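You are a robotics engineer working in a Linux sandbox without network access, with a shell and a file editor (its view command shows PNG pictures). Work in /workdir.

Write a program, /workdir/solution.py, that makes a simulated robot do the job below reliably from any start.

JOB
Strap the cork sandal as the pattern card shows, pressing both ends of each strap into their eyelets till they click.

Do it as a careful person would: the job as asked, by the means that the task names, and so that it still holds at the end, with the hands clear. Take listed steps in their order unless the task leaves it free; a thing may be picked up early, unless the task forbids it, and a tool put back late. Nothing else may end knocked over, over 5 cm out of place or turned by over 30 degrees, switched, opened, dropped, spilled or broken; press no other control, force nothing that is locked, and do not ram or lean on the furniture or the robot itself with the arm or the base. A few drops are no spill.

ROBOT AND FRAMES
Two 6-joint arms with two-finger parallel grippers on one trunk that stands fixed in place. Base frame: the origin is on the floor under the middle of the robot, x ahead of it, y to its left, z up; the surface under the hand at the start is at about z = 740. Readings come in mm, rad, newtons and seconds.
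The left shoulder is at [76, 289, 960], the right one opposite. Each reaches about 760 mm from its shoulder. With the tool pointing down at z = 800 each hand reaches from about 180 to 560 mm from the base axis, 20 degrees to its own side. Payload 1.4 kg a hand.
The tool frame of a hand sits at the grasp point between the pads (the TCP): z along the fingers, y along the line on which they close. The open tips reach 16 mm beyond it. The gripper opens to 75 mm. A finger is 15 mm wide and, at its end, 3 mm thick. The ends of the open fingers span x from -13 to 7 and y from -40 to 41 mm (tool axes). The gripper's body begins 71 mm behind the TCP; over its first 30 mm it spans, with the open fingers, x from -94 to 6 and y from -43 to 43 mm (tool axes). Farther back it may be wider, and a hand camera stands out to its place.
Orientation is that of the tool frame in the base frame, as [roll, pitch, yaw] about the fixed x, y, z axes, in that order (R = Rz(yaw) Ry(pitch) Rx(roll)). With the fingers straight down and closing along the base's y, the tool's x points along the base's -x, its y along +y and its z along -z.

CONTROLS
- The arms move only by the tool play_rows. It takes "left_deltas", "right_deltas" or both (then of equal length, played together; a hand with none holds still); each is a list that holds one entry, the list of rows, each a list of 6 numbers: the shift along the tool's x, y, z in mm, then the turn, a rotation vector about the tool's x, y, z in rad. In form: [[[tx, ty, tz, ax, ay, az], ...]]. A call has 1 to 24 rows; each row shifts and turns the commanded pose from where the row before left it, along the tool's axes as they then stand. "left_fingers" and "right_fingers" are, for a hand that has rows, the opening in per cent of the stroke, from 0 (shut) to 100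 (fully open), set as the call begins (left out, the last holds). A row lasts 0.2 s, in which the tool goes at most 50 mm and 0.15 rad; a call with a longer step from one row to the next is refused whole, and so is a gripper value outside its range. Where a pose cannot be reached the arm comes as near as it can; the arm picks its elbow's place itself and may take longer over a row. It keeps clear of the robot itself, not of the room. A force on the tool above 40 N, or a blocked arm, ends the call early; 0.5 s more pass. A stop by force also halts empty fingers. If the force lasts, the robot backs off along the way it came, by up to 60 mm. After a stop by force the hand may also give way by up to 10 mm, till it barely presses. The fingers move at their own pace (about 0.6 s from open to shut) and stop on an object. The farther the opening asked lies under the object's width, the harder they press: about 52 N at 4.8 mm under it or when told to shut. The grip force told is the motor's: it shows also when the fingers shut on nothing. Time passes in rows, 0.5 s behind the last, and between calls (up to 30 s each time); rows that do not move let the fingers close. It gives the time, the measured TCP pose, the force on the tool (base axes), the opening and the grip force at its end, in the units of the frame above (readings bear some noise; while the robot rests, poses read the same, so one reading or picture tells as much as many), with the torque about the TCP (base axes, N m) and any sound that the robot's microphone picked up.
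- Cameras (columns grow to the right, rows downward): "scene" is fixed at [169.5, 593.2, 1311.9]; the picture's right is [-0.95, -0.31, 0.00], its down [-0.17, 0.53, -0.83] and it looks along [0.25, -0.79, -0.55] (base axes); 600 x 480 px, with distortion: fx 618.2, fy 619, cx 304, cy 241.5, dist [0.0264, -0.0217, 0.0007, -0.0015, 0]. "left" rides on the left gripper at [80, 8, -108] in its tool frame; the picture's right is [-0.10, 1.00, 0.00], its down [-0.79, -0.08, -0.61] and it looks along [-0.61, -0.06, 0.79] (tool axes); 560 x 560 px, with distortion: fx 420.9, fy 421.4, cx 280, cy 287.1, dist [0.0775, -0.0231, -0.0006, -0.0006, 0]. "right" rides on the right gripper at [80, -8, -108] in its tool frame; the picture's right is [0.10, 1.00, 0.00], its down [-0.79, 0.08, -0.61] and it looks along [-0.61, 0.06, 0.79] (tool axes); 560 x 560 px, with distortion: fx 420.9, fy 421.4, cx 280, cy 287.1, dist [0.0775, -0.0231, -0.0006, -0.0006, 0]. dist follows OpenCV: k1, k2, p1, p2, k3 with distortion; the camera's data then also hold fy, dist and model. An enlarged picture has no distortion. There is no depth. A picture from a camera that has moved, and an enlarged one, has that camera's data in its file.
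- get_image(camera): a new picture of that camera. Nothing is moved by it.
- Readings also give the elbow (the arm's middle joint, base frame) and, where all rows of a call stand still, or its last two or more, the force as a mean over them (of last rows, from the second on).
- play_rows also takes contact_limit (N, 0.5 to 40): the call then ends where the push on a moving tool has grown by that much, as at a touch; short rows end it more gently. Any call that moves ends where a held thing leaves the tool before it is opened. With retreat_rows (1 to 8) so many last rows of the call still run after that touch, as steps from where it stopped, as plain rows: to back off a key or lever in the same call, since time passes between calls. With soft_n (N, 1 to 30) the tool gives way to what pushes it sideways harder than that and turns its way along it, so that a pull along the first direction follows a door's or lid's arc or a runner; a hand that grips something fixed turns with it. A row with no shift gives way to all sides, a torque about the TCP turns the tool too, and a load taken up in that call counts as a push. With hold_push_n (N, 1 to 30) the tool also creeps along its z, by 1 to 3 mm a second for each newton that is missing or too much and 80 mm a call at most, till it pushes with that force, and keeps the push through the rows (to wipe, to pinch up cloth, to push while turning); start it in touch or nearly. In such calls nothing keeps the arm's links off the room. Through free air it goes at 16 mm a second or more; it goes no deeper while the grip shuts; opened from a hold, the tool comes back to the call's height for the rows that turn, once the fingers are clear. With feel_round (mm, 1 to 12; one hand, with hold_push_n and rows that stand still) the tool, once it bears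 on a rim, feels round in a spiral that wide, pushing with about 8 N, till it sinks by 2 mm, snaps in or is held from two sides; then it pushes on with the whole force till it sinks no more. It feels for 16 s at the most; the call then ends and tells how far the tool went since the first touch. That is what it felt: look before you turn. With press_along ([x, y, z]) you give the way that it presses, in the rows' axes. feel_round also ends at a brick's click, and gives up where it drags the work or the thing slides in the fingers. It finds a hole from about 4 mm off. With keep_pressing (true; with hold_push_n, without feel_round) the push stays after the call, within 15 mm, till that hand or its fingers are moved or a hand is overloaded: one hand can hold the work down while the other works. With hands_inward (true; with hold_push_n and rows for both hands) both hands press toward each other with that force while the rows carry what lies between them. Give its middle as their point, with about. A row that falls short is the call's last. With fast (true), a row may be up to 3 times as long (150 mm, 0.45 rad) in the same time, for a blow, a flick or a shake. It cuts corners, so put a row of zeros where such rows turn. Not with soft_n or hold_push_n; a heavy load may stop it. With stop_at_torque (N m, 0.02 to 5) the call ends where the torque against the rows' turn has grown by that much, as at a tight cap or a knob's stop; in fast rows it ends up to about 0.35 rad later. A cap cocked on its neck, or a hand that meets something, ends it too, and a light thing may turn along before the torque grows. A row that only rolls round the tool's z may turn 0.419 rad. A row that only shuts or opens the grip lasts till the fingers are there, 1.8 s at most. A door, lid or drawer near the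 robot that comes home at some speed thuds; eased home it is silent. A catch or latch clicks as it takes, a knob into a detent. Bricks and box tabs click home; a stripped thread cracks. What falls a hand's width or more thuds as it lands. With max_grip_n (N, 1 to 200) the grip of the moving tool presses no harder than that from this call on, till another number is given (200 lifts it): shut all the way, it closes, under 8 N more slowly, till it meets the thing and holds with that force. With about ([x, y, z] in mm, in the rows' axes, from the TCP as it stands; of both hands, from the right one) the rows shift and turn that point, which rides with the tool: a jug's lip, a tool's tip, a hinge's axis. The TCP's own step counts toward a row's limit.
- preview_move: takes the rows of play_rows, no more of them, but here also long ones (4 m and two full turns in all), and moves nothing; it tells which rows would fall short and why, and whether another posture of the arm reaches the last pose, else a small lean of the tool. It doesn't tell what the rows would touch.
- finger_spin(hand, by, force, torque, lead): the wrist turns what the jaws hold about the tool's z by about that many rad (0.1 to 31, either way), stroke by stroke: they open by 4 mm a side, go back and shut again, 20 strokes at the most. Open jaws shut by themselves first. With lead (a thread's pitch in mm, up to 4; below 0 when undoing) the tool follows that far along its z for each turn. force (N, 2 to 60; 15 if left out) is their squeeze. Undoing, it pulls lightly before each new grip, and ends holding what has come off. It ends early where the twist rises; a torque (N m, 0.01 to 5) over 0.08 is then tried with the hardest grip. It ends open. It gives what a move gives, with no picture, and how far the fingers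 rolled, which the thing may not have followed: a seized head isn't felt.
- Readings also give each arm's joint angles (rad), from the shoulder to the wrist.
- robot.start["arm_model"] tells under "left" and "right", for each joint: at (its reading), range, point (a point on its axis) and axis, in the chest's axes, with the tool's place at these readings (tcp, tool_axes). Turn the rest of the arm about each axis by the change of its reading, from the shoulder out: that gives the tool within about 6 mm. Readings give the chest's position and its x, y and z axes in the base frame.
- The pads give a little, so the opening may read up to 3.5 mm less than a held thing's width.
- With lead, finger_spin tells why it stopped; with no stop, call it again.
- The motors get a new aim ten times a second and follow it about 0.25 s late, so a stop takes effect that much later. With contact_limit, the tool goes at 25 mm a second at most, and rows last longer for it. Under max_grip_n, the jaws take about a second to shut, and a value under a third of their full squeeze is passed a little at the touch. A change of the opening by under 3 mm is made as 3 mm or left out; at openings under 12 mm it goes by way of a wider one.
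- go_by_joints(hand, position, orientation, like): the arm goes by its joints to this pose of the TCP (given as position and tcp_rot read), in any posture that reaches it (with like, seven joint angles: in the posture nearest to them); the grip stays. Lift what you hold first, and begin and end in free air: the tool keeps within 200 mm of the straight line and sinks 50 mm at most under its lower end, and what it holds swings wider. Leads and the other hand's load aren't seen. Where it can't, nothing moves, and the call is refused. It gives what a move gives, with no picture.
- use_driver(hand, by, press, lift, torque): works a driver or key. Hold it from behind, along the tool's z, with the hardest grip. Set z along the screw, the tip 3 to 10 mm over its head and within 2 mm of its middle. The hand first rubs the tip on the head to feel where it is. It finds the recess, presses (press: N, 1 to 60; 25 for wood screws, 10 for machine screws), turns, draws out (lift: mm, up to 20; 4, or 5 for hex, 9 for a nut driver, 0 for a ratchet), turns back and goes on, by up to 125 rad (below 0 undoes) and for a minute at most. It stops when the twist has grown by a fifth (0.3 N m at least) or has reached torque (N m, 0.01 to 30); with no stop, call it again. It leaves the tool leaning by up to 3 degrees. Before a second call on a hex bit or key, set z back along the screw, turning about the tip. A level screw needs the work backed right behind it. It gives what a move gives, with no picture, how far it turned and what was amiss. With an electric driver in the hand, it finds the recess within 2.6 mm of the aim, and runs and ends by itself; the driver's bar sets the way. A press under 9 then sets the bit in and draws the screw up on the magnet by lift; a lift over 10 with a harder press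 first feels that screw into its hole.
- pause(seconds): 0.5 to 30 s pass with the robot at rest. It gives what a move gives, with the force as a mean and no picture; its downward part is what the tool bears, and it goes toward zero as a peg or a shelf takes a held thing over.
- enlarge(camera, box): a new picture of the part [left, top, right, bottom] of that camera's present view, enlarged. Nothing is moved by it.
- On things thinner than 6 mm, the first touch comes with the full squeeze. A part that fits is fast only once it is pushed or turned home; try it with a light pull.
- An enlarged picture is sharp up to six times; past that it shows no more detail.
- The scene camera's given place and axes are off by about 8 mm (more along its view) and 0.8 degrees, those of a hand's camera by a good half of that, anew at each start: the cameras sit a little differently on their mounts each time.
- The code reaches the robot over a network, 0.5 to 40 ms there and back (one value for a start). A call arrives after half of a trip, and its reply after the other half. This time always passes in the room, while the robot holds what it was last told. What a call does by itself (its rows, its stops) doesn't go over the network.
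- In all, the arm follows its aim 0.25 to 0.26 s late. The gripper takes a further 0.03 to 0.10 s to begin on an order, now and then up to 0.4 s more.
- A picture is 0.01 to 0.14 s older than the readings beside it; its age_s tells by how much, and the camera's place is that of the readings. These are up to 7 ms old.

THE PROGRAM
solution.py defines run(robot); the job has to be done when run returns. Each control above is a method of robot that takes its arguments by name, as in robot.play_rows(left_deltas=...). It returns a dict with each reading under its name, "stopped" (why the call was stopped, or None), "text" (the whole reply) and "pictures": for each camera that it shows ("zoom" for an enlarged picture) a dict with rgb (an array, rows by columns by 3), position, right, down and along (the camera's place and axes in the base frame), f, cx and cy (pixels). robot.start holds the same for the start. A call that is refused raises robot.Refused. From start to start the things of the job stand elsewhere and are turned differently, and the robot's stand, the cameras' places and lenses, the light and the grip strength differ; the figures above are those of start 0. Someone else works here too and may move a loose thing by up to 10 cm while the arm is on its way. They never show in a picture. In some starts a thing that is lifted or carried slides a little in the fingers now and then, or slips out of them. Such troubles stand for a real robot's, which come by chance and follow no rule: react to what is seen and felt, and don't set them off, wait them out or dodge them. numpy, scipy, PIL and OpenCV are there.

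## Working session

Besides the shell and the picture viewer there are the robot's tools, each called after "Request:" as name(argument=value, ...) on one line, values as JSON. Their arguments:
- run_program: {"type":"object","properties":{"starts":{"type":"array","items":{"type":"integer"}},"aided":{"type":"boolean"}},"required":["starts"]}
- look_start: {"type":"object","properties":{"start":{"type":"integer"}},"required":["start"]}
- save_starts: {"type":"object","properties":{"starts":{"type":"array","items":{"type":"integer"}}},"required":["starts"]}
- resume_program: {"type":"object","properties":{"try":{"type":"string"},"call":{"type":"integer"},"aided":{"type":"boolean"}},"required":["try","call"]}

Start 0 reads:
t: 0.0
left_position: [322.2, 86.8, 970.5]
left_tcp_rot: [-3.133, 0.002, 3.137]
left_force: [0.6, 0.4, -0.4]
left_torque: [-0.04, 0.0, 0.01]
left_grip_width: 75.0
left_gripper_force: 0.1
left_joint angles: [0.606, 0.387, 0.0, 1.398, 1.351, 1.564, 0.6]
left_elbow: [158.1, 231.9, 1204.0]
right_position: [278.3, -184.5, 1016.2]
right_tcp_rot: [3.135, 0.002, -3.138]
right_force: [-0.6, -1.1, -0.5]
right_torque: [0.02, 0.01, 0.0]
right_grip_width: 75.0
right_gripper_force: 0.1
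right_joint angles: [0.412, 0.059, 0.0, 1.62, 1.457, 1.566, 0.408]
right_elbow: [93.0, -286.0, 1224.1]
chest position: [-0.1, -0.0, 959.8]
chest axes: [[1.0, 0.0, 0.0], [0.0, 1.0, 0.0], [0.0, 0.0, 1.0]]
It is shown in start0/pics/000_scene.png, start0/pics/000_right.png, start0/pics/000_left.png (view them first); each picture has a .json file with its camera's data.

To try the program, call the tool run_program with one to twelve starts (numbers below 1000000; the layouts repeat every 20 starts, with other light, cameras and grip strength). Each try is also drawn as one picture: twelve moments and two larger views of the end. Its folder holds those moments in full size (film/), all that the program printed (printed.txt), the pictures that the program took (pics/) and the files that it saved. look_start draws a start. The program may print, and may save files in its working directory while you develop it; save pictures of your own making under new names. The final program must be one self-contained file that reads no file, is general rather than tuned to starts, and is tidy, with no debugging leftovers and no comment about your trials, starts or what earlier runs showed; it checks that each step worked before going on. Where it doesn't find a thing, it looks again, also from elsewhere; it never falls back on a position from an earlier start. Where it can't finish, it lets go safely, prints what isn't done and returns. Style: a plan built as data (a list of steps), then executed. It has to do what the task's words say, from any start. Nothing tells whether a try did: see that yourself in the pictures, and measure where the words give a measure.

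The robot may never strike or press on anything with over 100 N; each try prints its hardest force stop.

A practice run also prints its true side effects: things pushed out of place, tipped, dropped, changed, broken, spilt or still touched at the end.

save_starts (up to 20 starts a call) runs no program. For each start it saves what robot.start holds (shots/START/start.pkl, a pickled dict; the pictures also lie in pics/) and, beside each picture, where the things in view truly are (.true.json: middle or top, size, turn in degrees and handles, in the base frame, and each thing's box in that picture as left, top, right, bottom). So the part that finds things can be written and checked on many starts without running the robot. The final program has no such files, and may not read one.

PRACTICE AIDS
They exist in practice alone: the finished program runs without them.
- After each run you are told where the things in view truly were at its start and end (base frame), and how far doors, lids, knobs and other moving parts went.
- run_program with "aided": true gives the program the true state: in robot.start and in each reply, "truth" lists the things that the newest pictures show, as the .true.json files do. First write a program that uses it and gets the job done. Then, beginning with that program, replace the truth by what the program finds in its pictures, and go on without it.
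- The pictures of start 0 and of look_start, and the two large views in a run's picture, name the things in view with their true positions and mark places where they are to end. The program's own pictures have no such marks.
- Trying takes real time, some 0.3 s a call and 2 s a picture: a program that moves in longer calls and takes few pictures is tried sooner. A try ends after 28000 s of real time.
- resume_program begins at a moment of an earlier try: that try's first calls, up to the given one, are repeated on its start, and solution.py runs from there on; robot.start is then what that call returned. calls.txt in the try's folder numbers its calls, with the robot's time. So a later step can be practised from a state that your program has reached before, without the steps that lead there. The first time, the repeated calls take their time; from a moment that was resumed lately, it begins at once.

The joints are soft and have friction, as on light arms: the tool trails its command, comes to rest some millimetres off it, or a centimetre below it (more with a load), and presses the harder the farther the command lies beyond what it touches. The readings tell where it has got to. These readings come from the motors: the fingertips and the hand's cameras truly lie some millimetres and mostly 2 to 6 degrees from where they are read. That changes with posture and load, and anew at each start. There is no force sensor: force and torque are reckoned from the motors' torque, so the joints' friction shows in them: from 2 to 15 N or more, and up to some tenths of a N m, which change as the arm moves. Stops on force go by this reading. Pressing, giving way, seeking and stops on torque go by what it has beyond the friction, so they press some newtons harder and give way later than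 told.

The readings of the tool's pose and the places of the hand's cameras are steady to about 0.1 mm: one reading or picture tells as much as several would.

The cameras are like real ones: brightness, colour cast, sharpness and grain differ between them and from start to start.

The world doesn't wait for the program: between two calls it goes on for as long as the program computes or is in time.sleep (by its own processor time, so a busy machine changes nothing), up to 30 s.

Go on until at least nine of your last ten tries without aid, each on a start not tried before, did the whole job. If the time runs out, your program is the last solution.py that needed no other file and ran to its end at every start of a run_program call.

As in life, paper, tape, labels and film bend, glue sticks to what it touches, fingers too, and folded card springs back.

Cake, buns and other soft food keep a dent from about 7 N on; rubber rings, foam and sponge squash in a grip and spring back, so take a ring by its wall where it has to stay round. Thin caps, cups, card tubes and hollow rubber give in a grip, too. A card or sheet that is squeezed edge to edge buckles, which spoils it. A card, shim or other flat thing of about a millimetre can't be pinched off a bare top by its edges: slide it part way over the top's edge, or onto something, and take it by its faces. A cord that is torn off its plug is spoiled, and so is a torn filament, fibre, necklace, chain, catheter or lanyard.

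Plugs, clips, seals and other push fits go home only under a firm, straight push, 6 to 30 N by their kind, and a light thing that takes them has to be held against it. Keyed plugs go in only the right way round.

```bash
cd /workdir; ls -laR . | head -50; cat start0/pics/*.json; nproc; free -g; python3 -c "import cv2, scipy, numpy; print(cv2.__version__, scipy.__version__, numpy.__version__)"
```

```text
.:
total 16
drwxr-xr-x  4 agent agent 4096 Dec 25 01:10 .
drwxr-xr-x 22 root  root  4096 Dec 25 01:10 ..
drwxr-xr-x  2 agent agent 4096 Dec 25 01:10 pics
drwxr-xr-x  3 agent agent 4096 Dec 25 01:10 start0

./pics:
total 8
drwxr-xr-x 2 agent agent 4096 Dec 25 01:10 .
drwxr-xr-x 4 agent agent 4096 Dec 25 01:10 ..

./start0:
total 12
drwxr-xr-x 3 agent agent 4096 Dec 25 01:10 .
drwxr-xr-x 4 agent agent 4096 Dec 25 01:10 ..
drwxr-xr-x 2 agent agent 4096 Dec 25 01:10 pics

./start0/pics:
total 1316
drwxr-xr-x 2 agent agent   4096 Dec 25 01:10 .
drwxr-xr-x 3 agent agent   4096 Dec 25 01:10 ..
-rw-r--r-- 1 agent agent    276 Jan  1  1970 000_left.json
-rw-r--r-- 1 agent agent 405493 Jan  1  1970 000_left.png
-rw-r--r-- 1 agent agent    275 Jan  1  1970 000_right.json
-rw-r--r-- 1 agent agent 481904 Jan  1  1970 000_right.png
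-rw-r--r-- 1 agent agent    275 Jan  1  1970 000_scene.json
-rw-r--r-- 1 agent agent 436747 Jan  1  1970 000_scene.png
{"position": [243.0, 95.6, 1078.1], "right": [0.1019, 0.9948, -0.0069], "down": [0.7864, -0.0763, 0.613], "along": [0.6093, -0.0679, -0.7901], "f": 420.9, "cx": 280.0, "cy": 287.1, "fy": 421.4, "dist": [0.0775, -0.0231, -0.0006, -0.0006, 0], "model": "radial", "age_s": 0.039}{"position": [198.5, -193.0, 1122.9], "right": [-0.102, 0.9947, 0.008], "down": [0.7858, 0.0757, 0.6137], "along": [0.6099, 0.0688, -0.7894], "f": 420.9, "cx": 280.0, "cy": 287.1, "fy": 421.4, "dist": [0.0775, -0.0231, -0.0006, -0.0006, 0], "model": "radial", "age_s": 0.017}{"position": [169.5, 593.2, 1311.9], "right": [-0.9522, -0.3056, 0.0], "down": [-0.1685, 0.525, -0.8343], "along": [0.2549, -0.7944, -0.5514], "f": 618.2, "cx": 304.0, "cy": 241.5, "fy": 619.0, "dist": [0.0264, -0.0217, 0.0007, -0.0015, 0], "model": "radial", "age_s": 0.121}2
               total        used        free      shared  buff/cache   available
Mem:               3           0           3           0           0           3
Swap:              0           0           0
4.12.0 1.16.1 2.3.5
```

View /workdir/start0/pics/000_scene.png

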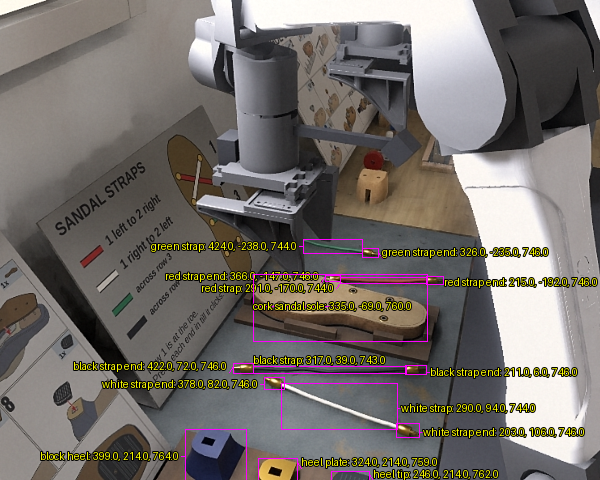

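View /workdir/start0/pics/000_right.png

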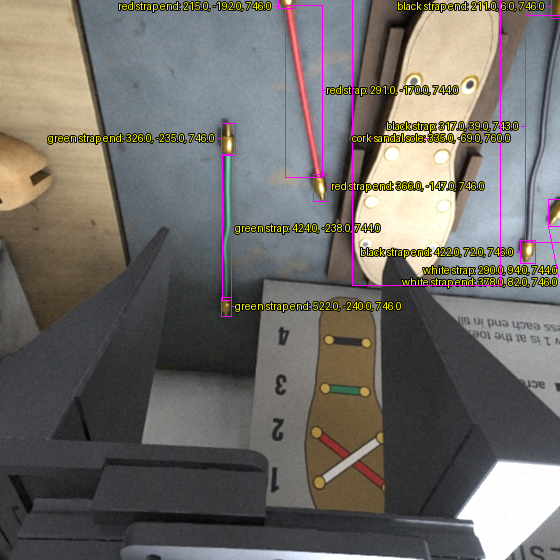

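View /workdir/start0/pics/000_left.png

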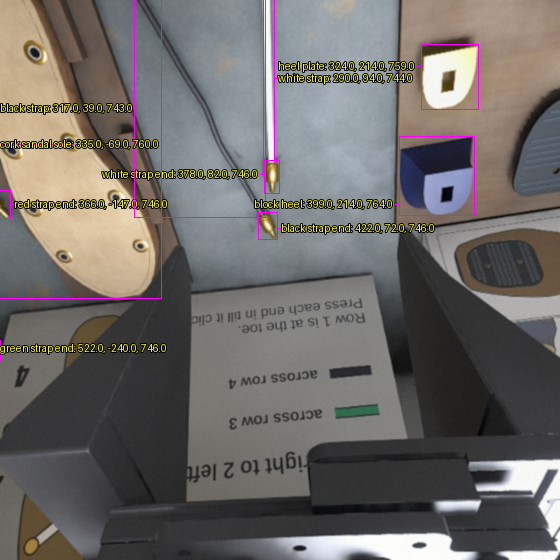

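Request:
save_starts(starts=[0,1,2,3,4,5,6,7,8,9,10,11,12,13,14,15,16,17,18,19])

```text
shots/0: start.pkl, pics/000_scene.true.json, pics/000_right.true.json, pics/000_left.true.json
shots/1: start.pkl, pics/000_scene.true.json, pics/000_right.true.json, pics/000_left.true.json
shots/2: start.pkl, pics/000_scene.true.json, pics/000_right.true.json, pics/000_left.true.json
shots/3: start.pkl, pics/000_scene.true.json, pics/000_right.true.json, pics/000_left.true.json
shots/4: start.pkl, pics/000_scene.true.json, pics/000_right.true.json, pics/000_left.true.json
shots/5: start.pkl, pics/000_scene.true.json, pics/000_right.true.json, pics/000_left.true.json
shots/6: start.pkl, pics/000_scene.true.json, pics/000_right.true.json, pics/000_left.true.json
shots/7: start.pkl, pics/000_scene.true.json, pics/000_right.true.json, pics/000_left.true.json
shots/8: start.pkl, pics/000_scene.true.json, pics/000_right.true.json, pics/000_left.true.json
shots/9: start.pkl, pics/000_scene.true.json, pics/000_right.true.json, pics/000_left.true.json
shots/10: start.pkl, pics/000_scene.true.json, pics/000_right.true.json, pics/000_left.true.json
shots/11: start.pkl, pics/000_scene.true.json, pics/000_right.true.json, pics/000_left.true.json
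shots/12: start.pkl, pics/000_scene.true.json, pics/000_right.true.json, pics/000_left.true.json
shots/13: start.pkl, pics/000_scene.true.json, pics/000_right.true.json, pics/000_left.true.json
shots/14: start.pkl, pics/000_scene.true.json, pics/000_right.true.json, pics/000_left.true.json
shots/15: start.pkl, pics/000_scene.true.json, pics/000_right.true.json, pics/000_left.true.json
shots/16: start.pkl, pics/000_scene.true.json, pics/000_right.true.json, pics/000_left.true.json
shots/17: start.pkl, pics/000_scene.true.json, pics/000_right.true.json, pics/000_left.true.json
shots/18: start.pkl, pics/000_scene.true.json, pics/000_right.true.json, pics/000_left.true.json
shots/19: start.pkl, pics/000_scene.true.json, pics/000_right.true.json, pics/000_left.true.json
```

```bash
cd /workdir; ls -R shots/0; cat shots/0/pics/000_scene.true.json; echo; cat shots/0/pics/000_right.true.json; python3 -c "
import pickle
s=pickle.load(open('shots/0/start.pkl','rb'))
for k,v in s.items():
    if k=='pictures':
        for c,p in v.items(): print(c,{a:(b if a!='rgb' else b.shape) for a,b in p.items()})
    else: print(k,repr(v))
"
```

```text
shots/0:
pics
start.pkl

shots/0/pics:
000_left.json
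000_left.png
000_left.true.json
000_right.json
000_right.png
000_right.true.json
000_scene.json
000_scene.png
000_scene.true.json
{"time_s": 0.0, "things": [{"name": "red strap", "centre": [291.0, -170.0, 744.0], "corners": [[228.0, -189.0, 746.0], [228.0, -189.0, 746.0], [354.0, -151.0, 746.0], [354.0, -151.0, 746.0]], "top_z": 746.0, "box": [340, 277, 426, 283]}, {"name": "red strap end", "centre": [215.0, -192.0, 746.0], "size": [12.0, 12.0, 26.0], "yaw": -73.0, "tilt": 90, "foot_top_z": [739.0, 753.0], "box": [426, 276, 443, 284]}, {"name": "red strap end", "centre": [366.0, -147.0, 746.0], "size": [12.0, 12.0, 26.0], "yaw": -73.0, "tilt": 90, "foot_top_z": [739.0, 753.0], "box": [325, 275, 340, 281]}, {"name": "white strap", "centre": [290.0, 94.0, 744.0], "corners": [[216.0, 105.0, 746.0], [365.0, 84.0, 746.0], [365.0, 84.0, 746.0], [216.0, 105.0, 746.0]], "top_z": 746.0, "box": [281, 383, 397, 429]}, {"name": "white strap end", "centre": [203.0, 106.0, 746.0], "size": [12.0, 12.0, 26.0], "yaw": -98.0, "tilt": 90, "foot_top_z": [739.0, 753.0], "box": [396, 423, 419, 437]}, {"name": "white strap end", "centre": [378.0, 82.0, 746.0], "size": [12.0, 12.0, 26.0], "yaw": -98.0, "tilt": 90, "foot_top_z": [739.0, 753.0], "box": [264, 377, 284, 389]}, {"name": "green strap", "centre": [424.0, -238.0, 744.0], "corners": [[339.0, -235.0, 746.0], [509.0, -240.0, 746.0], [509.0, -240.0, 746.0], [339.0, -235.0, 746.0]], "top_z": 746.0, "box": [303, 239, 362, 253]}, {"name": "green strap end", "centre": [326.0, -235.0, 746.0], "size": [12.0, 12.0, 26.0], "yaw": -92.0, "tilt": 90, "foot_top_z": [739.0, 753.0], "box": [362, 248, 378, 257]}, {"name": "green strap end", "centre": [522.0, -240.0, 746.0], "size": [12.0, 12.0, 26.0], "yaw": -92.0, "tilt": 90, "foot_top_z": [739.0, 753.0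]}, {"name": "black strap", "centre": [317.0, 39.0, 743.0], "corners": [[224.0, 10.0, 746.0], [224.0, 10.0, 746.0], [410.0, 68.0, 746.0], [410.0, 68.0, 746.0]], "top_z": 746.0, "box": [253, 366, 406, 373]}, {"name": "black strap end", "centre": [211.0, 6.0, 746.0], "size": [12.0, 12.0, 26.0], "yaw": -73.0, "tilt": 90, "foot_top_z": [739.0, 753.0], "box": [405, 365, 426, 374]}, {"name": "black strap end", "centre": [422.0, 72.0, 746.0], "size": [12.0, 12.0, 26.0], "yaw": -73.0, "tilt": 90, "foot_top_z": [739.0, 753.0], "box": [233, 363, 253, 373]}, {"name": "heel plate", "centre": [324.0, 214.0, 759.0], "size": [35.0, 36.0, 3.0], "yaw": 180.0, "tilt": 0, "foot_top_z": [758.0, 761.0], "box": [258, 458, 297, 485]}, {"name": "heel tip", "centre": [246.0, 214.0, 762.0], "size": [35.0, 35.0, 20.0], "yaw": 180.0, "tilt": 0, "foot_top_z": [752.0, 772.0], "box": [331, 471, 369, 485]}, {"name": "block heel", "centre": [399.0, 214.0, 764.0], "size": [56.0, 56.0, 32.0], "yaw": 180.0, "tilt": 0, "foot_top_z": [748.0, 780.0], "box": [185, 429, 246, 485]}, {"name": "cork sandal sole", "centre": [335.0, -69.0, 760.0], "size": [246.0, 90.0, 24.0], "yaw": 0.0, "tilt": 0, "foot_top_z": [748.0, 772.0], "box": [253, 274, 427, 341]}]}
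{"time_s": 0.0, "things": [{"name": "red strap", "centre": [291.0, -170.0, 744.0], "corners": [[228.0, -189.0, 746.0], [228.0, -189.0, 746.0], [354.0, -151.0, 746.0], [354.0, -151.0, 746.0]], "top_z": 746.0, "box": [285, 5, 322, 177]}, {"name": "red strap end", "centre": [215.0, -192.0, 746.0], "size": [12.0, 12.0, 26.0], "yaw": -73.0, "tilt": 90, "foot_top_z": [739.0, 753.0], "box": [278, -2, 295, 8]}, {"name": "red strap end", "centre": [366.0, -147.0, 746.0], "size": [12.0, 12.0, 26.0], "yaw": -73.0, "tilt": 90, "foot_top_z": [739.0, 753.0], "box": [313, 174, 327, 201]}, {"name": "white strap", "centre": [290.0, 94.0, 744.0], "corners": [[216.0, 105.0, 746.0], [365.0, 84.0, 746.0], [365.0, 84.0, 746.0], [216.0, 105.0, 746.0]], "top_z": 746.0, "box": [564, 191, 569, 201]}, {"name": "white strap end", "centre": [203.0, 106.0, 746.0], "size": [12.0, 12.0, 26.0], "yaw": -98.0, "tilt": 90, "foot_top_z": [739.0, 753.0]}, {"name": "white strap end", "centre": [378.0, 82.0, 746.0], "size": [12.0, 12.0, 26.0], "yaw": -98.0, "tilt": 90, "foot_top_z": [739.0, 753.0], "box": [548, 199, 569, 226]}, {"name": "green strap", "centre": [424.0, -238.0, 744.0], "corners": [[339.0, -235.0, 746.0], [509.0, -240.0, 746.0], [509.0, -240.0, 746.0], [339.0, -235.0, 746.0]], "top_z": 746.0, "box": [222, 154, 231, 300]}, {"name": "green strap end", "centre": [326.0, -235.0, 746.0], "size": [12.0, 12.0, 26.0], "yaw": -92.0, "tilt": 90, "foot_top_z": [739.0, 753.0], "box": [221, 123, 235, 155]}, {"name": "green strap end", "centre": [522.0, -240.0, 746.0], "size": [12.0, 12.0, 26.0], "yaw": -92.0, "tilt": 90, "foot_top_z": [739.0, 753.0], "box": [221, 297, 231, 316]}, {"name": "black strap", "centre": [317.0, 39.0, 743.0], "corners": [[224.0, 10.0, 746.0], [224.0, 10.0, 746.0], [410.0, 68.0, 746.0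], [410.0, 68.0, 746.0]], "top_z": 746.0, "box": [525, 15, 564, 242]}, {"name": "black strap end", "centre": [211.0, 6.0, 746.0], "size": [12.0, 12.0, 26.0], "yaw": -73.0, "tilt": 90, "foot_top_z": [739.0, 753.0], "box": [551, -8, 574, 18]}, {"name": "black strap end", "centre": [422.0, 72.0, 746.0], "size": [12.0, 12.0, 26.0], "yaw": -73.0, "tilt": 90, "foot_top_z": [739.0, 753.0], "box": [520, 240, 535, 263]}, {"name": "heel plate", "centre": [324.0, 214.0, 759.0], "size": [35.0, 36.0, 3.0], "yaw": 180.0, "tilt": 0, "foot_top_z": [758.0, 761.0]}, {"name": "heel tip", "centre": [246.0, 214.0, 762.0], "size": [35.0, 35.0, 20.0], "yaw": 180.0, "tilt": 0, "foot_top_z": [752.0, 772.0]}, {"name": "block heel", "centre": [399.0, 214.0, 764.0], "size": [56.0, 56.0, 32.0], "yaw": 180.0, "tilt": 0, "foot_top_z": [748.0, 780.0]}, {"name": "cork sandal sole", "centre": [335.0, -69.0, 760.0], "size": [246.0, 90.0, 24.0], "yaw": 0.0, "tilt": 0, "foot_top_z": [748.0, 772.0], "box": [352, -6, 500, 285]}]}stopped None
text 't: 0.0\nleft_position: [322.2, 86.8, 970.5]\nleft_tcp_rot: [-3.133, 0.002, 3.137]\nleft_force: [0.6, 0.4, -0.4]\nleft_torque: [-0.04, 0.0, 0.01]\nleft_grip_width: 75.0\nleft_gripper_force: 0.1\nleft_joint angles: [0.606, 0.387, 0.0, 1.398, 1.351, 1.564, 0.6]\nleft_elbow: [158.1, 231.9, 1204.0]\nright_position: [278.3, -184.5, 1016.2]\nright_tcp_rot: [3.135, 0.002, -3.138]\nright_force: [-0.6, -1.1, -0.5]\nright_torque: [0.02, 0.01, 0.0]\nright_grip_width: 75.0\nright_gripper_force: 0.1\nright_joint angles: [0.412, 0.059, 0.0, 1.62, 1.457, 1.566, 0.408]\nright_elbow: [93.0, -286.0, 1224.1]\nchest position: [-0.1, -0.0, 959.8]\nchest axes: [[1.0, 0.0, 0.0], [0.0, 1.0, 0.0], [0.0, 0.0, 1.0]]'
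t 0.0
left_position [322.2, 86.8, 970.5]
left_tcp_rot [-3.133, 0.002, 3.137]
left_force [0.6, 0.4, -0.4]
left_torque [-0.04, 0.0, 0.01]
left_grip_width 75.0
left_gripper_force 0.1
left_joint angles [0.606, 0.387, 0.0, 1.398, 1.351, 1.564, 0.6]
left_elbow [158.1, 231.9, 1204.0]
right_position [278.3, -184.5, 1016.2]
right_tcp_rot [3.135, 0.002, -3.138]
right_force [-0.6, -1.1, -0.5]
right_torque [0.02, 0.01, 0.0]
right_grip_width 75.0
right_gripper_force 0.1
right_joint angles [0.412, 0.059, 0.0, 1.62, 1.457, 1.566, 0.408]
right_elbow [93.0, -286.0, 1224.1]
chest position [-0.1, -0.0, 959.8]
chest axes [[1.0, 0.0, 0.0], [0.0, 1.0, 0.0], [0.0, 0.0, 1.0]]
scene {'position': array([ 169.5,  593.2, 1311.9]), 'right': array([-0.9522, -0.3056,  0.    ]), 'down': array([-0.1685,  0.525 , -0.8343]), 'along': array([ 0.2549, -0.7944, -0.5514]), 'f': 618.2, 'cx': 304.0, 'cy': 241.5, 'fy': 619.0, 'dist': array([ 0.0264, -0.0217,  0.0007, -0.0015,  0.    ]), 'model': 'radial', 'age_s': 0.121, 'rgb': (480, 600, 3)}
right {'position': array([ 198.5, -193. , 1122.9]), 'right': array([-0.102 ,  0.9947,  0.008 ]), 'down': array([0.7858, 0.0757, 0.6137]), 'along': array([ 0.6099,  0.0688, -0.7894]), 'f': 420.9, 'cx': 280.0, 'cy': 287.1, 'fy': 421.4, 'dist': array([ 0.0775, -0.0231, -0.0006, -0.0006,  0.    ]), 'model': 'radial', 'age_s': 0.017, 'rgb': (560, 560, 3)}
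left {'position': array([ 243. ,   95.6, 1078.1]), 'right': array([ 0.1019,  0.9948, -0.0069]), 'down': array([ 0.7864, -0.0763,  0.613 ]), 'along': array([ 0.6093, -0.0679, -0.7901]), 'f': 420.9, 'cx': 280.0, 'cy': 287.1, 'fy': 421.4, 'dist': array([ 0.0775, -0.0231, -0.0006, -0.0006,  0.    ]), 'model': 'radial', 'age_s': 0.039, 'rgb': (560, 560, 3)}
arm_model {'left': {'at': [0.60545, 0.38729, 0.0, 1.39818, 1.35036, 1.56416, 0.60057], 'range': [[-2.58309, 3.01942], [-1.53589, 2.05949], [0.0, 0.0], [0.03491, 3.05433], [-1.53589, 1.53589], [0.03491, 3.10669], [-2.05949, 2.05949]], 'point': [[60.0, 300.0, -40.9], [76.4, 288.6, 0.0], [76.4, 288.6, 0.0], [158.4, 231.8, 244.4], [365.8, 88.3, 250.8], [398.6, 65.6, 177.1], [366.1, 87.8, 141.5]], 'axis': [[0.0, 0.0, -1.0], [0.5692, 0.8222, 0.0], [0.0, 0.0, 0.0], [0.5692, 0.8222, 0.0], [0.5692, 0.8222, 0.0], [0.8222, -0.5692, 0.0057], [-0.0009, 0.0087, 1.0]], 'slides': [False, False, False, False, False, False, False], 'tcp': [322.3, 86.9, 10.5], 'tool_axes': [[-1.0, 0.0049, -0.0009], [0.0049, 1.0, -0.0087], [0.0009, -0.0087, -1.0]]}, 'right': {'at': [0.41277, 0.05969, 0.0, 1.62019, 1.45787, 1.56556, 0.40858], 'range': [[-2.58309, 3.01942], [-1.53589, 2.05949], [0.0, 0.0], [0.03491, 3.05433], [-1.53589, 1.53589], [0.03491, 3.10669], [-2.05949, 2.05949]], 'point': [[60.0, -300.0, -40.9], [78.3, -292.0, 0.0], [78.3, -292.0, 0.0], [92.7, -285.6, 263.5], [321.8, -185.3, 296.5], [358.3, -169.4, 222.7], [322.1, -185.0, 187.2]], 'axis': [[0.0, 0.0, 1.0], [-0.4011, 0.916, 0.0], [0.0, 0.0, 0.0], [-0.4011, 0.916, 0.0], [-0.4011, 0.916, 0.0], [-0.916, -0.4011, -0.0039], [0.0015, 0.0063, -1.0]], 'slides': [False, False, False, False, False, False, False], 'tcp': [278.3, -184.4, 56.2], 'tool_axes': [[-1.0, -0.0042, -0.0016], [-0.0042, 1.0,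 0.0063], [0.0015, 0.0063, -1.0]]}}
```

```bash
cd /workdir; mkdir -p view; python3 -c "
from PIL import Image, ImageDraw
for g in range(0,20,6):
    W=Image.new('RGB',(1800,960))
    for i in range(6):
        if g+i>=20: break
        im=Image.open(f'shots/{g+i}/pics/000_scene.png').convert('RGB')
        ImageDraw.Draw(im).text((5,5),str(g+i),fill='red')
        W.paste(im,((i%3)*600,(i//3)*480))
    W.save(f'view/scene_{g}.png')
"
```

```text
(no output)
```

View /workdir/view/scene_0.png

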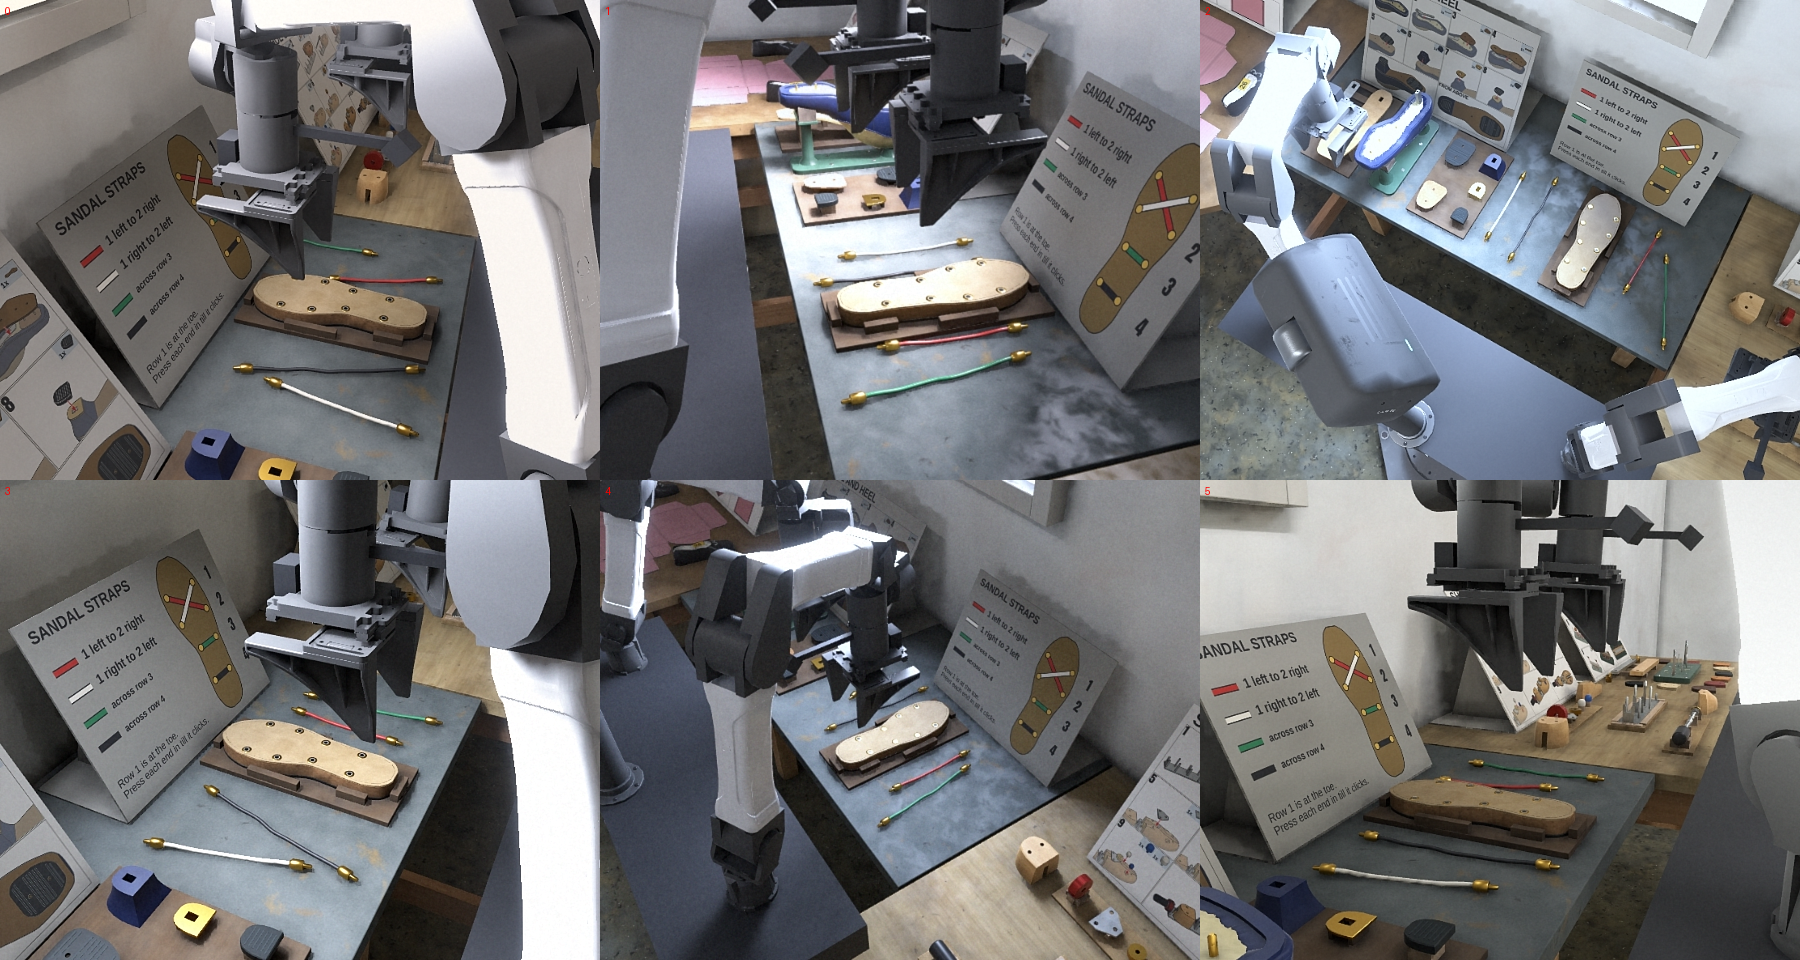

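View /workdir/view/scene_6.png

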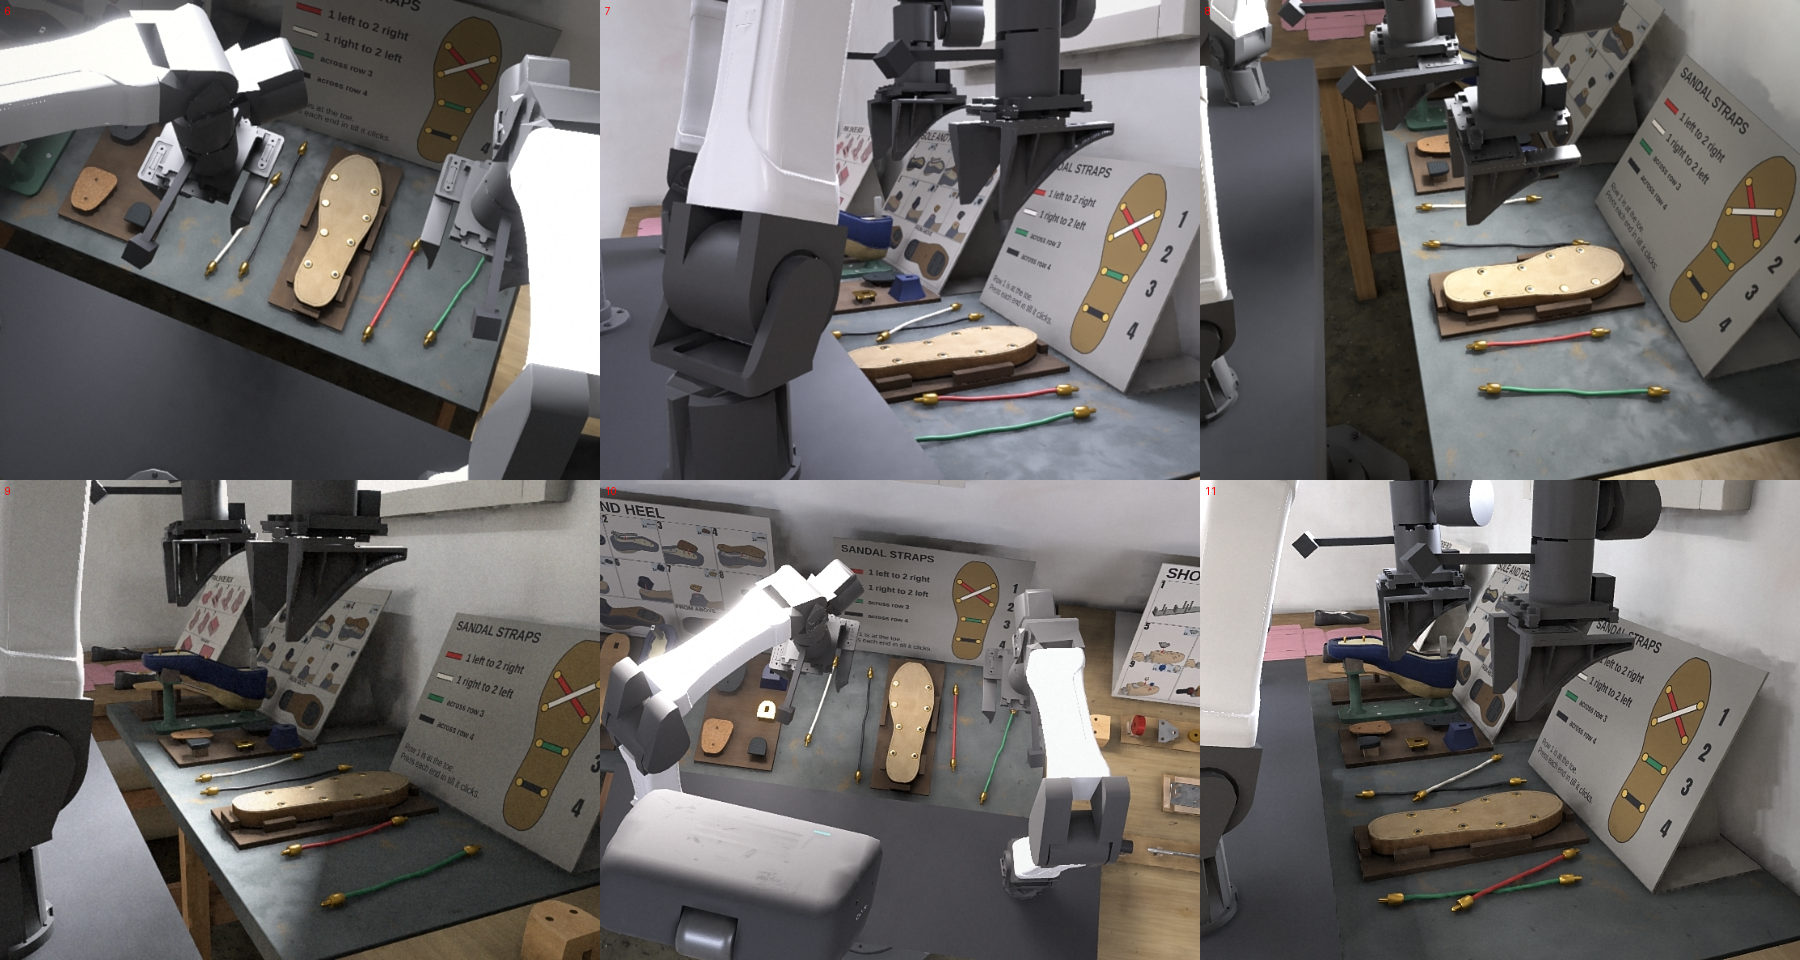

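View /workdir/view/scene_12.png

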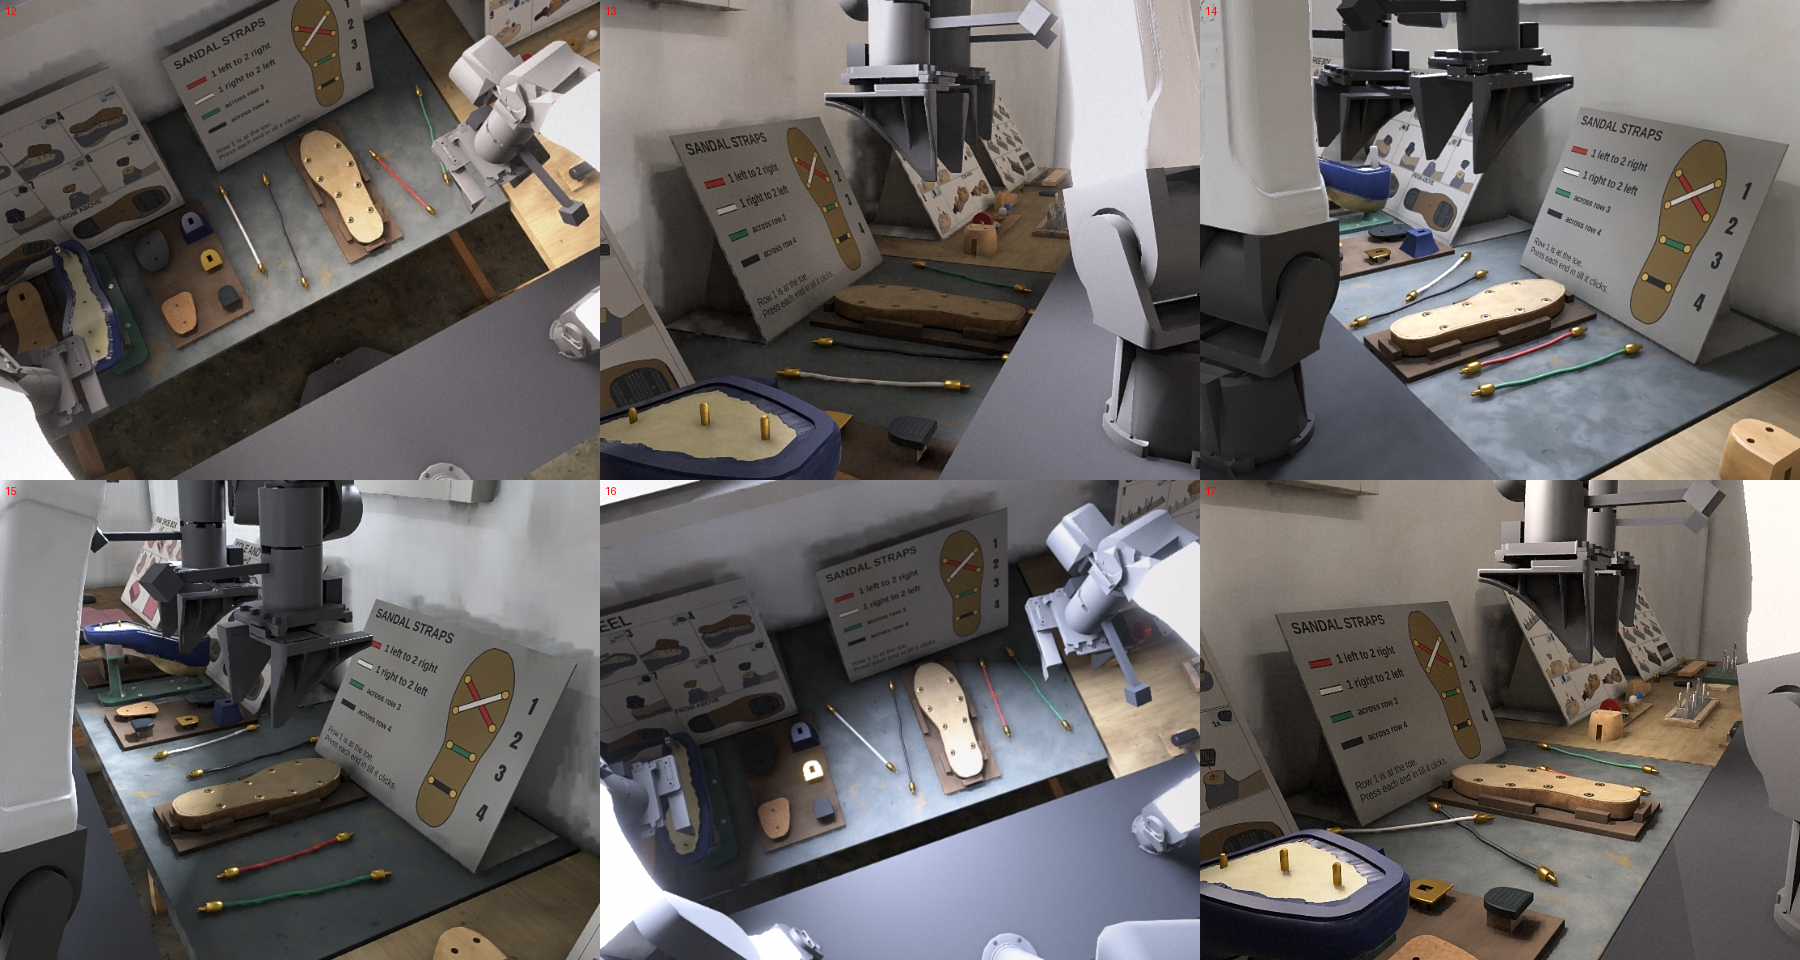

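```bash
cd /workdir; python3 -c "
import json,pickle
for s in range(20):
    T={}
    for c in ['scene','right','left']:
        for t in json.load(open(f'shots/{s}/pics/000_{c}.true.json'))['things']:
            T[(t['name'],tuple(t['centre']))]=t
    st=pickle.load(open(f'shots/{s}/start.pkl','rb'))
    print('---',s, st['left_position'],st['right_position'],st['chest position'], st['left_tcp_rot'],st['right_tcp_rot'])
    out=[]
    for (n,c),t in T.items():
        if 'end' in n: out.append(f\"{n[0]}{[int(x) for x in c]}/{t['yaw']:.0f}\")
        elif 'sole' in n and 'cork' in n: print(n,c,t['size'],t['yaw'],t['foot_top_z'])
    print(' '.join(out))
    print([ (n,[int(x) for x in c]) for (n,c),t in T.items() if 'strap' not in n and 'cork' not in n])
"
```

```text
--- 0 [322.2, 86.8, 970.5] [278.3, -184.5, 1016.2] [-0.1, -0.0, 959.8] [-3.133, 0.002, 3.137] [3.135, 0.002, -3.138]
cork sandal sole (335.0, -69.0, 760.0) [246.0, 90.0, 24.0] 0.0 [748.0, 772.0]
r[215, -192, 746]/-73 r[366, -147, 746]/-73 w[203, 106, 746]/-98 w[378, 82, 746]/-98 g[326, -235, 746]/-92 g[522, -240, 746]/-92 b[211, 6, 746]/-73 b[422, 72, 746]/-73
[('heel plate', [324, 214, 759]), ('heel tip', [246, 214, 762]), ('block heel', [399, 214, 764])]
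--- 1 [304.5, 138.9, 970.4] [317.2, -104.6, 970.5] [0.0, 0.1, 960.1] [-3.141, 0.003, 3.136] [3.133, 0.0, -3.138]
cork sandal sole (385.0, 31.0, 760.0) [246.0, 90.0, 24.0] 0.0 [748.0, 772.0]
r[306, -37, 746]/-93 r[464, -44, 746]/-92 w[299, 173, 746]/-92 w[475, 168, 746]/-92 g[251, -110, 746]/-85 g[446, -92, 746]/-85 b[256, 113, 746]/-91 b[477, 110, 746]/-91
[('heel tip', [296, 314, 762]), ('heel plate', [374, 314, 759]), ('block heel', [449, 314, 764])]
--- 2 [292.3, 408.7, 1001.5] [215.8, -503.3, 1007.2] [0.0, 0.0, 960.0] [3.136, -0.005, -3.138] [-3.133, -0.002, 3.138]
r[430, -241, 746]/-93 r[588, -249, 746]/-93 w[388, 89, 746]/-89 w[564, 93, 746]/-89 g[359, -364, 746]/-68 g[540, -289, 746]/-68 b[369, 18, 746]/-90 b[590, 19, 746]/-90
[('unsoled court shoe', [475, 371, 830]), ('stretcher handle', [300, -538, 766]), ('leather sole', [475, 495, 782]), ('spindle rest', [300, -640, 752])]
--- 3 [270.0, 48.5, 1005.5] [303.2, -251.0, 970.5] [-0.0, -0.1, 959.7] [-3.138, 0.007, 3.138] [3.136, -0.005, -3.135]
cork sandal sole (435.0, -119.0, 760.0) [246.0, 90.0, 24.0] 0.0 [748.0, 772.0]
r[348, -222, 746]/-93 r[506, -231, 746]/-93 w[363, 43, 746]/-75 w[533, 88, 746]/-75 g[313, -295, 746]/-85 g[509, -278, 746]/-85 b[310, 32, 746]/-103 b[525, -20, 746]/-103
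[('heel tip', [346, 164, 762]), ('heel plate', [424, 164, 759])]
--- 4 [321.0, 95.6, 970.3] [298.1, -151.3, 970.3] [-0.0, 0.1, 960.0] [-3.142, 0.004, 3.138] [3.135, 0.004, -3.138]
cork sandal sole (435.0, -69.0, 760.0) [246.0, 90.0, 24.0] 0.0 [748.0, 772.0]
r[369, -173, 746]/-90 r[527, -172, 746]/-90 w[433, 92, 746]/-65 w[591, 168, 746]/-64 g[311, -227, 746]/-83 g[505, -204, 746]/-83 b[347, 32, 746]/-91 b[568, 27, 746]/-91
[('heel tip', [346, 214, 762]), ('heel plate', [424, 214, 759]), ('block heel', [499, 214, 764])]
--- 5 [311.6, 123.1, 970.0] [307.7, -131.1, 969.9] [-0.2, 0.1, 960.1] [3.14, 0.005, 3.136] [3.141, 0.002, -3.138]
cork sandal sole (435.0, -19.0, 760.0) [246.0, 90.0, 24.0] 0.0 [748.0, 772.0]
r[390, -154, 746]/-78 r[545, -122, 746]/-78 w[353, 137, 746]/-79 w[526, 171, 746]/-79 g[339, -219, 746]/-89 g[535, -214, 746]/-89 b[311, 71, 746]/-87 b[532, 83, 746]/-87
[('heel tip', [346, 264, 762]), ('heel plate', [424, 264, 759]), ('block heel', [499, 264, 764])]
--- 6 [268.0, 58.9, 970.0] [318.6, -233.7, 970.0] [-0.1, 0.0, 959.9] [-3.14, 0.007, 3.136] [3.137, 0.004, -3.138]
cork sandal sole (385.0, -69.0, 760.0) [246.0, 90.0, 24.0] 0.0 [748.0, 772.0]
r[258, -163, 746]/-99 r[414, -186, 746]/-98 w[262, 86, 746]/-101 w[435, 52, 746]/-101 g[285, -247, 746]/-105 g[475, -298, 746]/-105 b[278, 41, 746]/-92 b[499, 33, 746]/-92
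[('heel tip', [296, 214, 762]), ('heel plate', [374, 214, 759]), ('heel block', [420, -430, 762])]
--- 7 [329.9, 216.7, 995.2] [313.3, -112.7, 970.7] [-0.1, 0.3, 959.9] [-3.135, 0.002, 3.136] [3.138, -0.005, -3.138]
cork sandal sole (335.0, 31.0, 760.0) [246.0, 90.0, 24.0] 0.0 [748.0, 772.0]
r[279, -43, 746]/-103 r[433, -78, 746]/-103 w[297, 151, 746]/-50 w[450, 237, 746]/-65 g[418, -128, 746]/-94 b[234, 185, 746]/-92 b[455, 181, 746]/-88
[('heel plate', [324, 314, 759]), ('block heel', [399, 314, 764]), ('parts board', [325, 362, 752]), ('rubber tread', [387, 402, 760])]
--- 8 [273.1, 26.5, 970.0] [331.4, -213.9, 994.1] [0.2, 0.0, 960.0] [3.142, 0.007, 3.138] [3.136, 0.0, -3.136]
cork sandal sole (435.0, -119.0, 760.0) [246.0, 90.0, 24.0] 0.0 [748.0, 772.0]
r[338, -202, 746]/-94 r[496, -214, 746]/-94 w[311, 94, 746]/-95 w[486, 79, 746]/-95 g[341, -268, 746]/-104 g[531, -315, 746]/-104 b[310, 3, 746]/-102 b[526, -44, 746]/-102
[('heel tip', [346, 164, 762]), ('heel plate', [424, 164, 759])]
--- 9 [288.2, 168.5, 1018.6] [304.8, -136.0, 1011.2] [0.0, 0.0, 960.0] [-3.138, -0.002, 3.137] [3.136, 0.0, -3.137]
cork sandal sole (435.0, 31.0, 760.0) [246.0, 90.0, 24.0] 0.0 [748.0, 772.0]
r[346, -63, 746]/-82 r[503, -41, 746]/-82 w[322, 208, 746]/-77 w[494, 248, 746]/-77 g[340, -177, 746]/-80 g[533, -144, 746]/-80 b[315, 153, 746]/-87 b[536, 165, 746]/-87
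[('heel tip', [346, 314, 762]), ('heel plate', [424, 314, 759])]
--- 10 [322.6, 91.1, 970.1] [302.9, -252.6, 970.2] [0.0, 0.1, 960.0] [3.138, 0.005, 3.138] [3.136, 0.0, -3.136]
cork sandal sole (335.0, -69.0, 760.0) [246.0, 90.0, 24.0] 0.0 [748.0, 772.0]
r[265, -168, 746]/-85 r[422, -155, 746]/-85 w[276, 125, 746]/-99 w[450, 98, 746]/-99 g[207, -232, 746]/-103 g[398, -276, 746]/-103 b[214, 14, 746]/-88 b[435, 23, 746]/-88
[('heel plate', [324, 214, 759]), ('heel tip', [246, 214, 762]), ('block heel', [399, 214, 764])]
--- 11 [267.2, 55.3, 970.1] [343.4, -195.1, 970.3] [-0.0, -0.0, 960.0] [-3.137, 0.0, 3.136] [3.135, 0.004, -3.138]
cork sandal sole (335.0, -69.0, 760.0) [246.0, 90.0, 24.0] 0.0 [748.0, 772.0]
r[289, -206, 746]/-67 r[437, -151, 746]/-70 w[293, 46, 746]/-53 w[439, 144, 746]/-59 g[221, -175, 746]/-96 g[415, -199, 746]/-97 b[222, 74, 746]/-94 b[441, 51, 746]/-97
[('heel tip', [246, 214, 762]), ('heel plate', [324, 214, 759]), ('pattern card', [559, -63, 860])]
--- 12 [292.9, 409.0, 968.2] [301.2, -255.6, 995.9] [0.0, 0.1, 960.0] [3.133, -0.003, -3.138] [3.137, 0.002, -3.138]
r[365, -251, 746]/-75 r[517, -210, 746]/-75 w[413, 87, 746]/-90 w[589, 86, 746]/-90 g[407, -310, 746]/-104 g[597, -358, 746]/-104 b[353, 29, 746]/-97 b[572, 2, 746]/-97
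[('unsoled court shoe', [475, 371, 830]), ('leather sole', [475, 495, 782]), ('sole rest', [475, 520, 770])]
--- 13 [266.2, 60.2, 970.4] [318.4, -234.2, 970.1] [0.1, -0.0, 959.9] [-3.133, 0.0, 3.136] [3.137, 0.003, -3.138]
cork sandal sole (335.0, -69.0, 760.0) [246.0, 90.0, 24.0] 0.0 [748.0, 772.0]
r[208, -140, 746]/-99 r[364, -164, 746]/-99 w[247, 84, 746]/-78 w[419, 122, 746]/-78 g[248, -234, 746]/-109 g[433, -298, 746]/-109 b[207, 3, 746]/-81 b[425, 39, 746]/-81
[('heel tip', [246, 214, 762]), ('heel plate', [324, 214, 759]), ('block heel', [399, 214, 764])]
--- 14 [265.4, 68.1, 970.3] [288.2, -168.7, 995.8] [0.1, -0.1, 960.0] [-3.14, 0.005, 3.137] [3.136, 0.0, -3.138]
cork sandal sole (385.0, -69.0, 760.0) [246.0, 90.0, 24.0] 0.0 [748.0, 772.0]
r[314, -148, 746]/-91 r[472, -150, 746]/-91 w[350, 61, 746]/-58 w[499, 154, 746]/-58 g[301, -193, 746]/-98 g[495, -219, 746]/-98 b[260, 29, 746]/-78 b[476, 75, 746]/-78
[('heel tip', [296, 214, 762]), ('heel plate', [374, 214, 759]), ('block heel', [449, 214, 764])]
--- 15 [310.3, 126.2, 969.9] [312.3, -122.1, 970.2] [0.2, -0.1, 959.9] [-3.14, 0.005, 3.138] [-3.141, 0.007, -3.138]
cork sandal sole (385.0, 31.0, 760.0) [246.0, 90.0, 24.0] 0.0 [748.0, 772.0]
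r[285, -92, 746]/-91 r[443, -94, 746]/-91 w[299, 232, 746]/-81 w[473, 260, 746]/-81 g[248, -134, 746]/-102 g[440, -176, 746]/-102 b[327, 148, 746]/-86 b[547, 165, 746]/-86
[('heel tip', [296, 314, 762]), ('heel plate', [374, 314, 759]), ('block heel', [449, 314, 764])]
--- 16 [285.2, 422.8, 967.8] [322.4, -225.7, 1020.0] [0.1, -0.0, 959.9] [3.135, -0.002, -3.137] [3.137, -0.005, -3.137]
r[327, -174, 746]/-93 r[484, -182, 746]/-93 w[331, 68, 746]/-64 w[489, 146, 746]/-64 g[299, -291, 746]/-77 g[490, -246, 746]/-77 b[280, 43, 746]/-98 b[499, 13, 746]/-98
[('unsoled court shoe', [375, 421, 830]), ('leather sole', [375, 545, 782]), ('sole rest', [375, 570, 770])]
--- 17 [265.3, 70.7, 970.0] [333.9, -210.4, 970.1] [-0.1, 0.1, 959.8] [-3.14, 0.007, 3.136] [3.136, 0.002, -3.138]
cork sandal sole (385.0, -69.0, 760.0) [246.0, 90.0, 24.0] 0.0 [748.0, 772.0]
r[281, -164, 746]/-100 r[437, -190, 746]/-99 w[423, 17, 746]/-47 w[555, 133, 746]/-50 g[293, -261, 746]/-103 g[483, -306, 746]/-103 b[300, 116, 746]/-118 b[495, 12, 746]/-117
[('heel tip', [296, 214, 762]), ('heel plate', [374, 214, 759]), ('block heel', [449, 214, 764])]
--- 18 [287.2, 172.4, 1008.4] [257.1, -94.5, 1001.8] [-0.1, -0.1, 960.0] [3.138, 0.005, 3.136] [-3.142, 0.005, -3.136]
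cork sandal sole (435.0, 31.0, 760.0) [246.0, 90.0, 24.0] 0.0 [748.0, 772.0]
r[350, -48, 746]/-91 r[508, -50, 746]/-91 w[356, 199, 746]/-82 w[530, 223, 746]/-82 g[379, -195, 746]/-68 g[561, -122, 746]/-68 b[308, 171, 746]/-99 b[527, 138, 746]/-99
[('heel tip', [346, 314, 762]), ('heel plate', [424, 314, 759])]
--- 19 [270.0, 45.5, 1006.9] [320.7, -230.7, 970.4] [-0.0, 0.0, 960.1] [3.14, 0.005, 3.136] [3.135, 0.002, -3.138]
cork sandal sole (435.0, -119.0, 760.0) [246.0, 90.0, 24.0] 0.0 [748.0, 772.0]
r[350, -247, 746]/-80 r[505, -220, 746]/-80 w[359, 40, 746]/-83 w[533, 63, 746]/-83 g[360, -349, 746]/-70 g[544, -281, 746]/-70 b[306, -44, 746]/-75 b[520, 14, 746]/-75
[('heel tip', [346, 164, 762]), ('heel plate', [424, 164, 759])]
```

```bash
cd /workdir; python3 -c "
from PIL import Image, ImageDraw
for g in range(0,20,3):
    W=Image.new('RGB',(1680,1120))
    for i in range(3):
        if g+i>=20: break
        for j,c in enumerate(['left','right']):
            im=Image.open(f'shots/{g+i}/pics/000_{c}.png').convert('RGB').rotate(180)
            ImageDraw.Draw(im).text((5,5),str(g+i)+c,fill='red')
            W.paste(im,(i*560,j*560))
    W.save(f'view/hand_{g}.png')
"
```

```text
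(no output)
```

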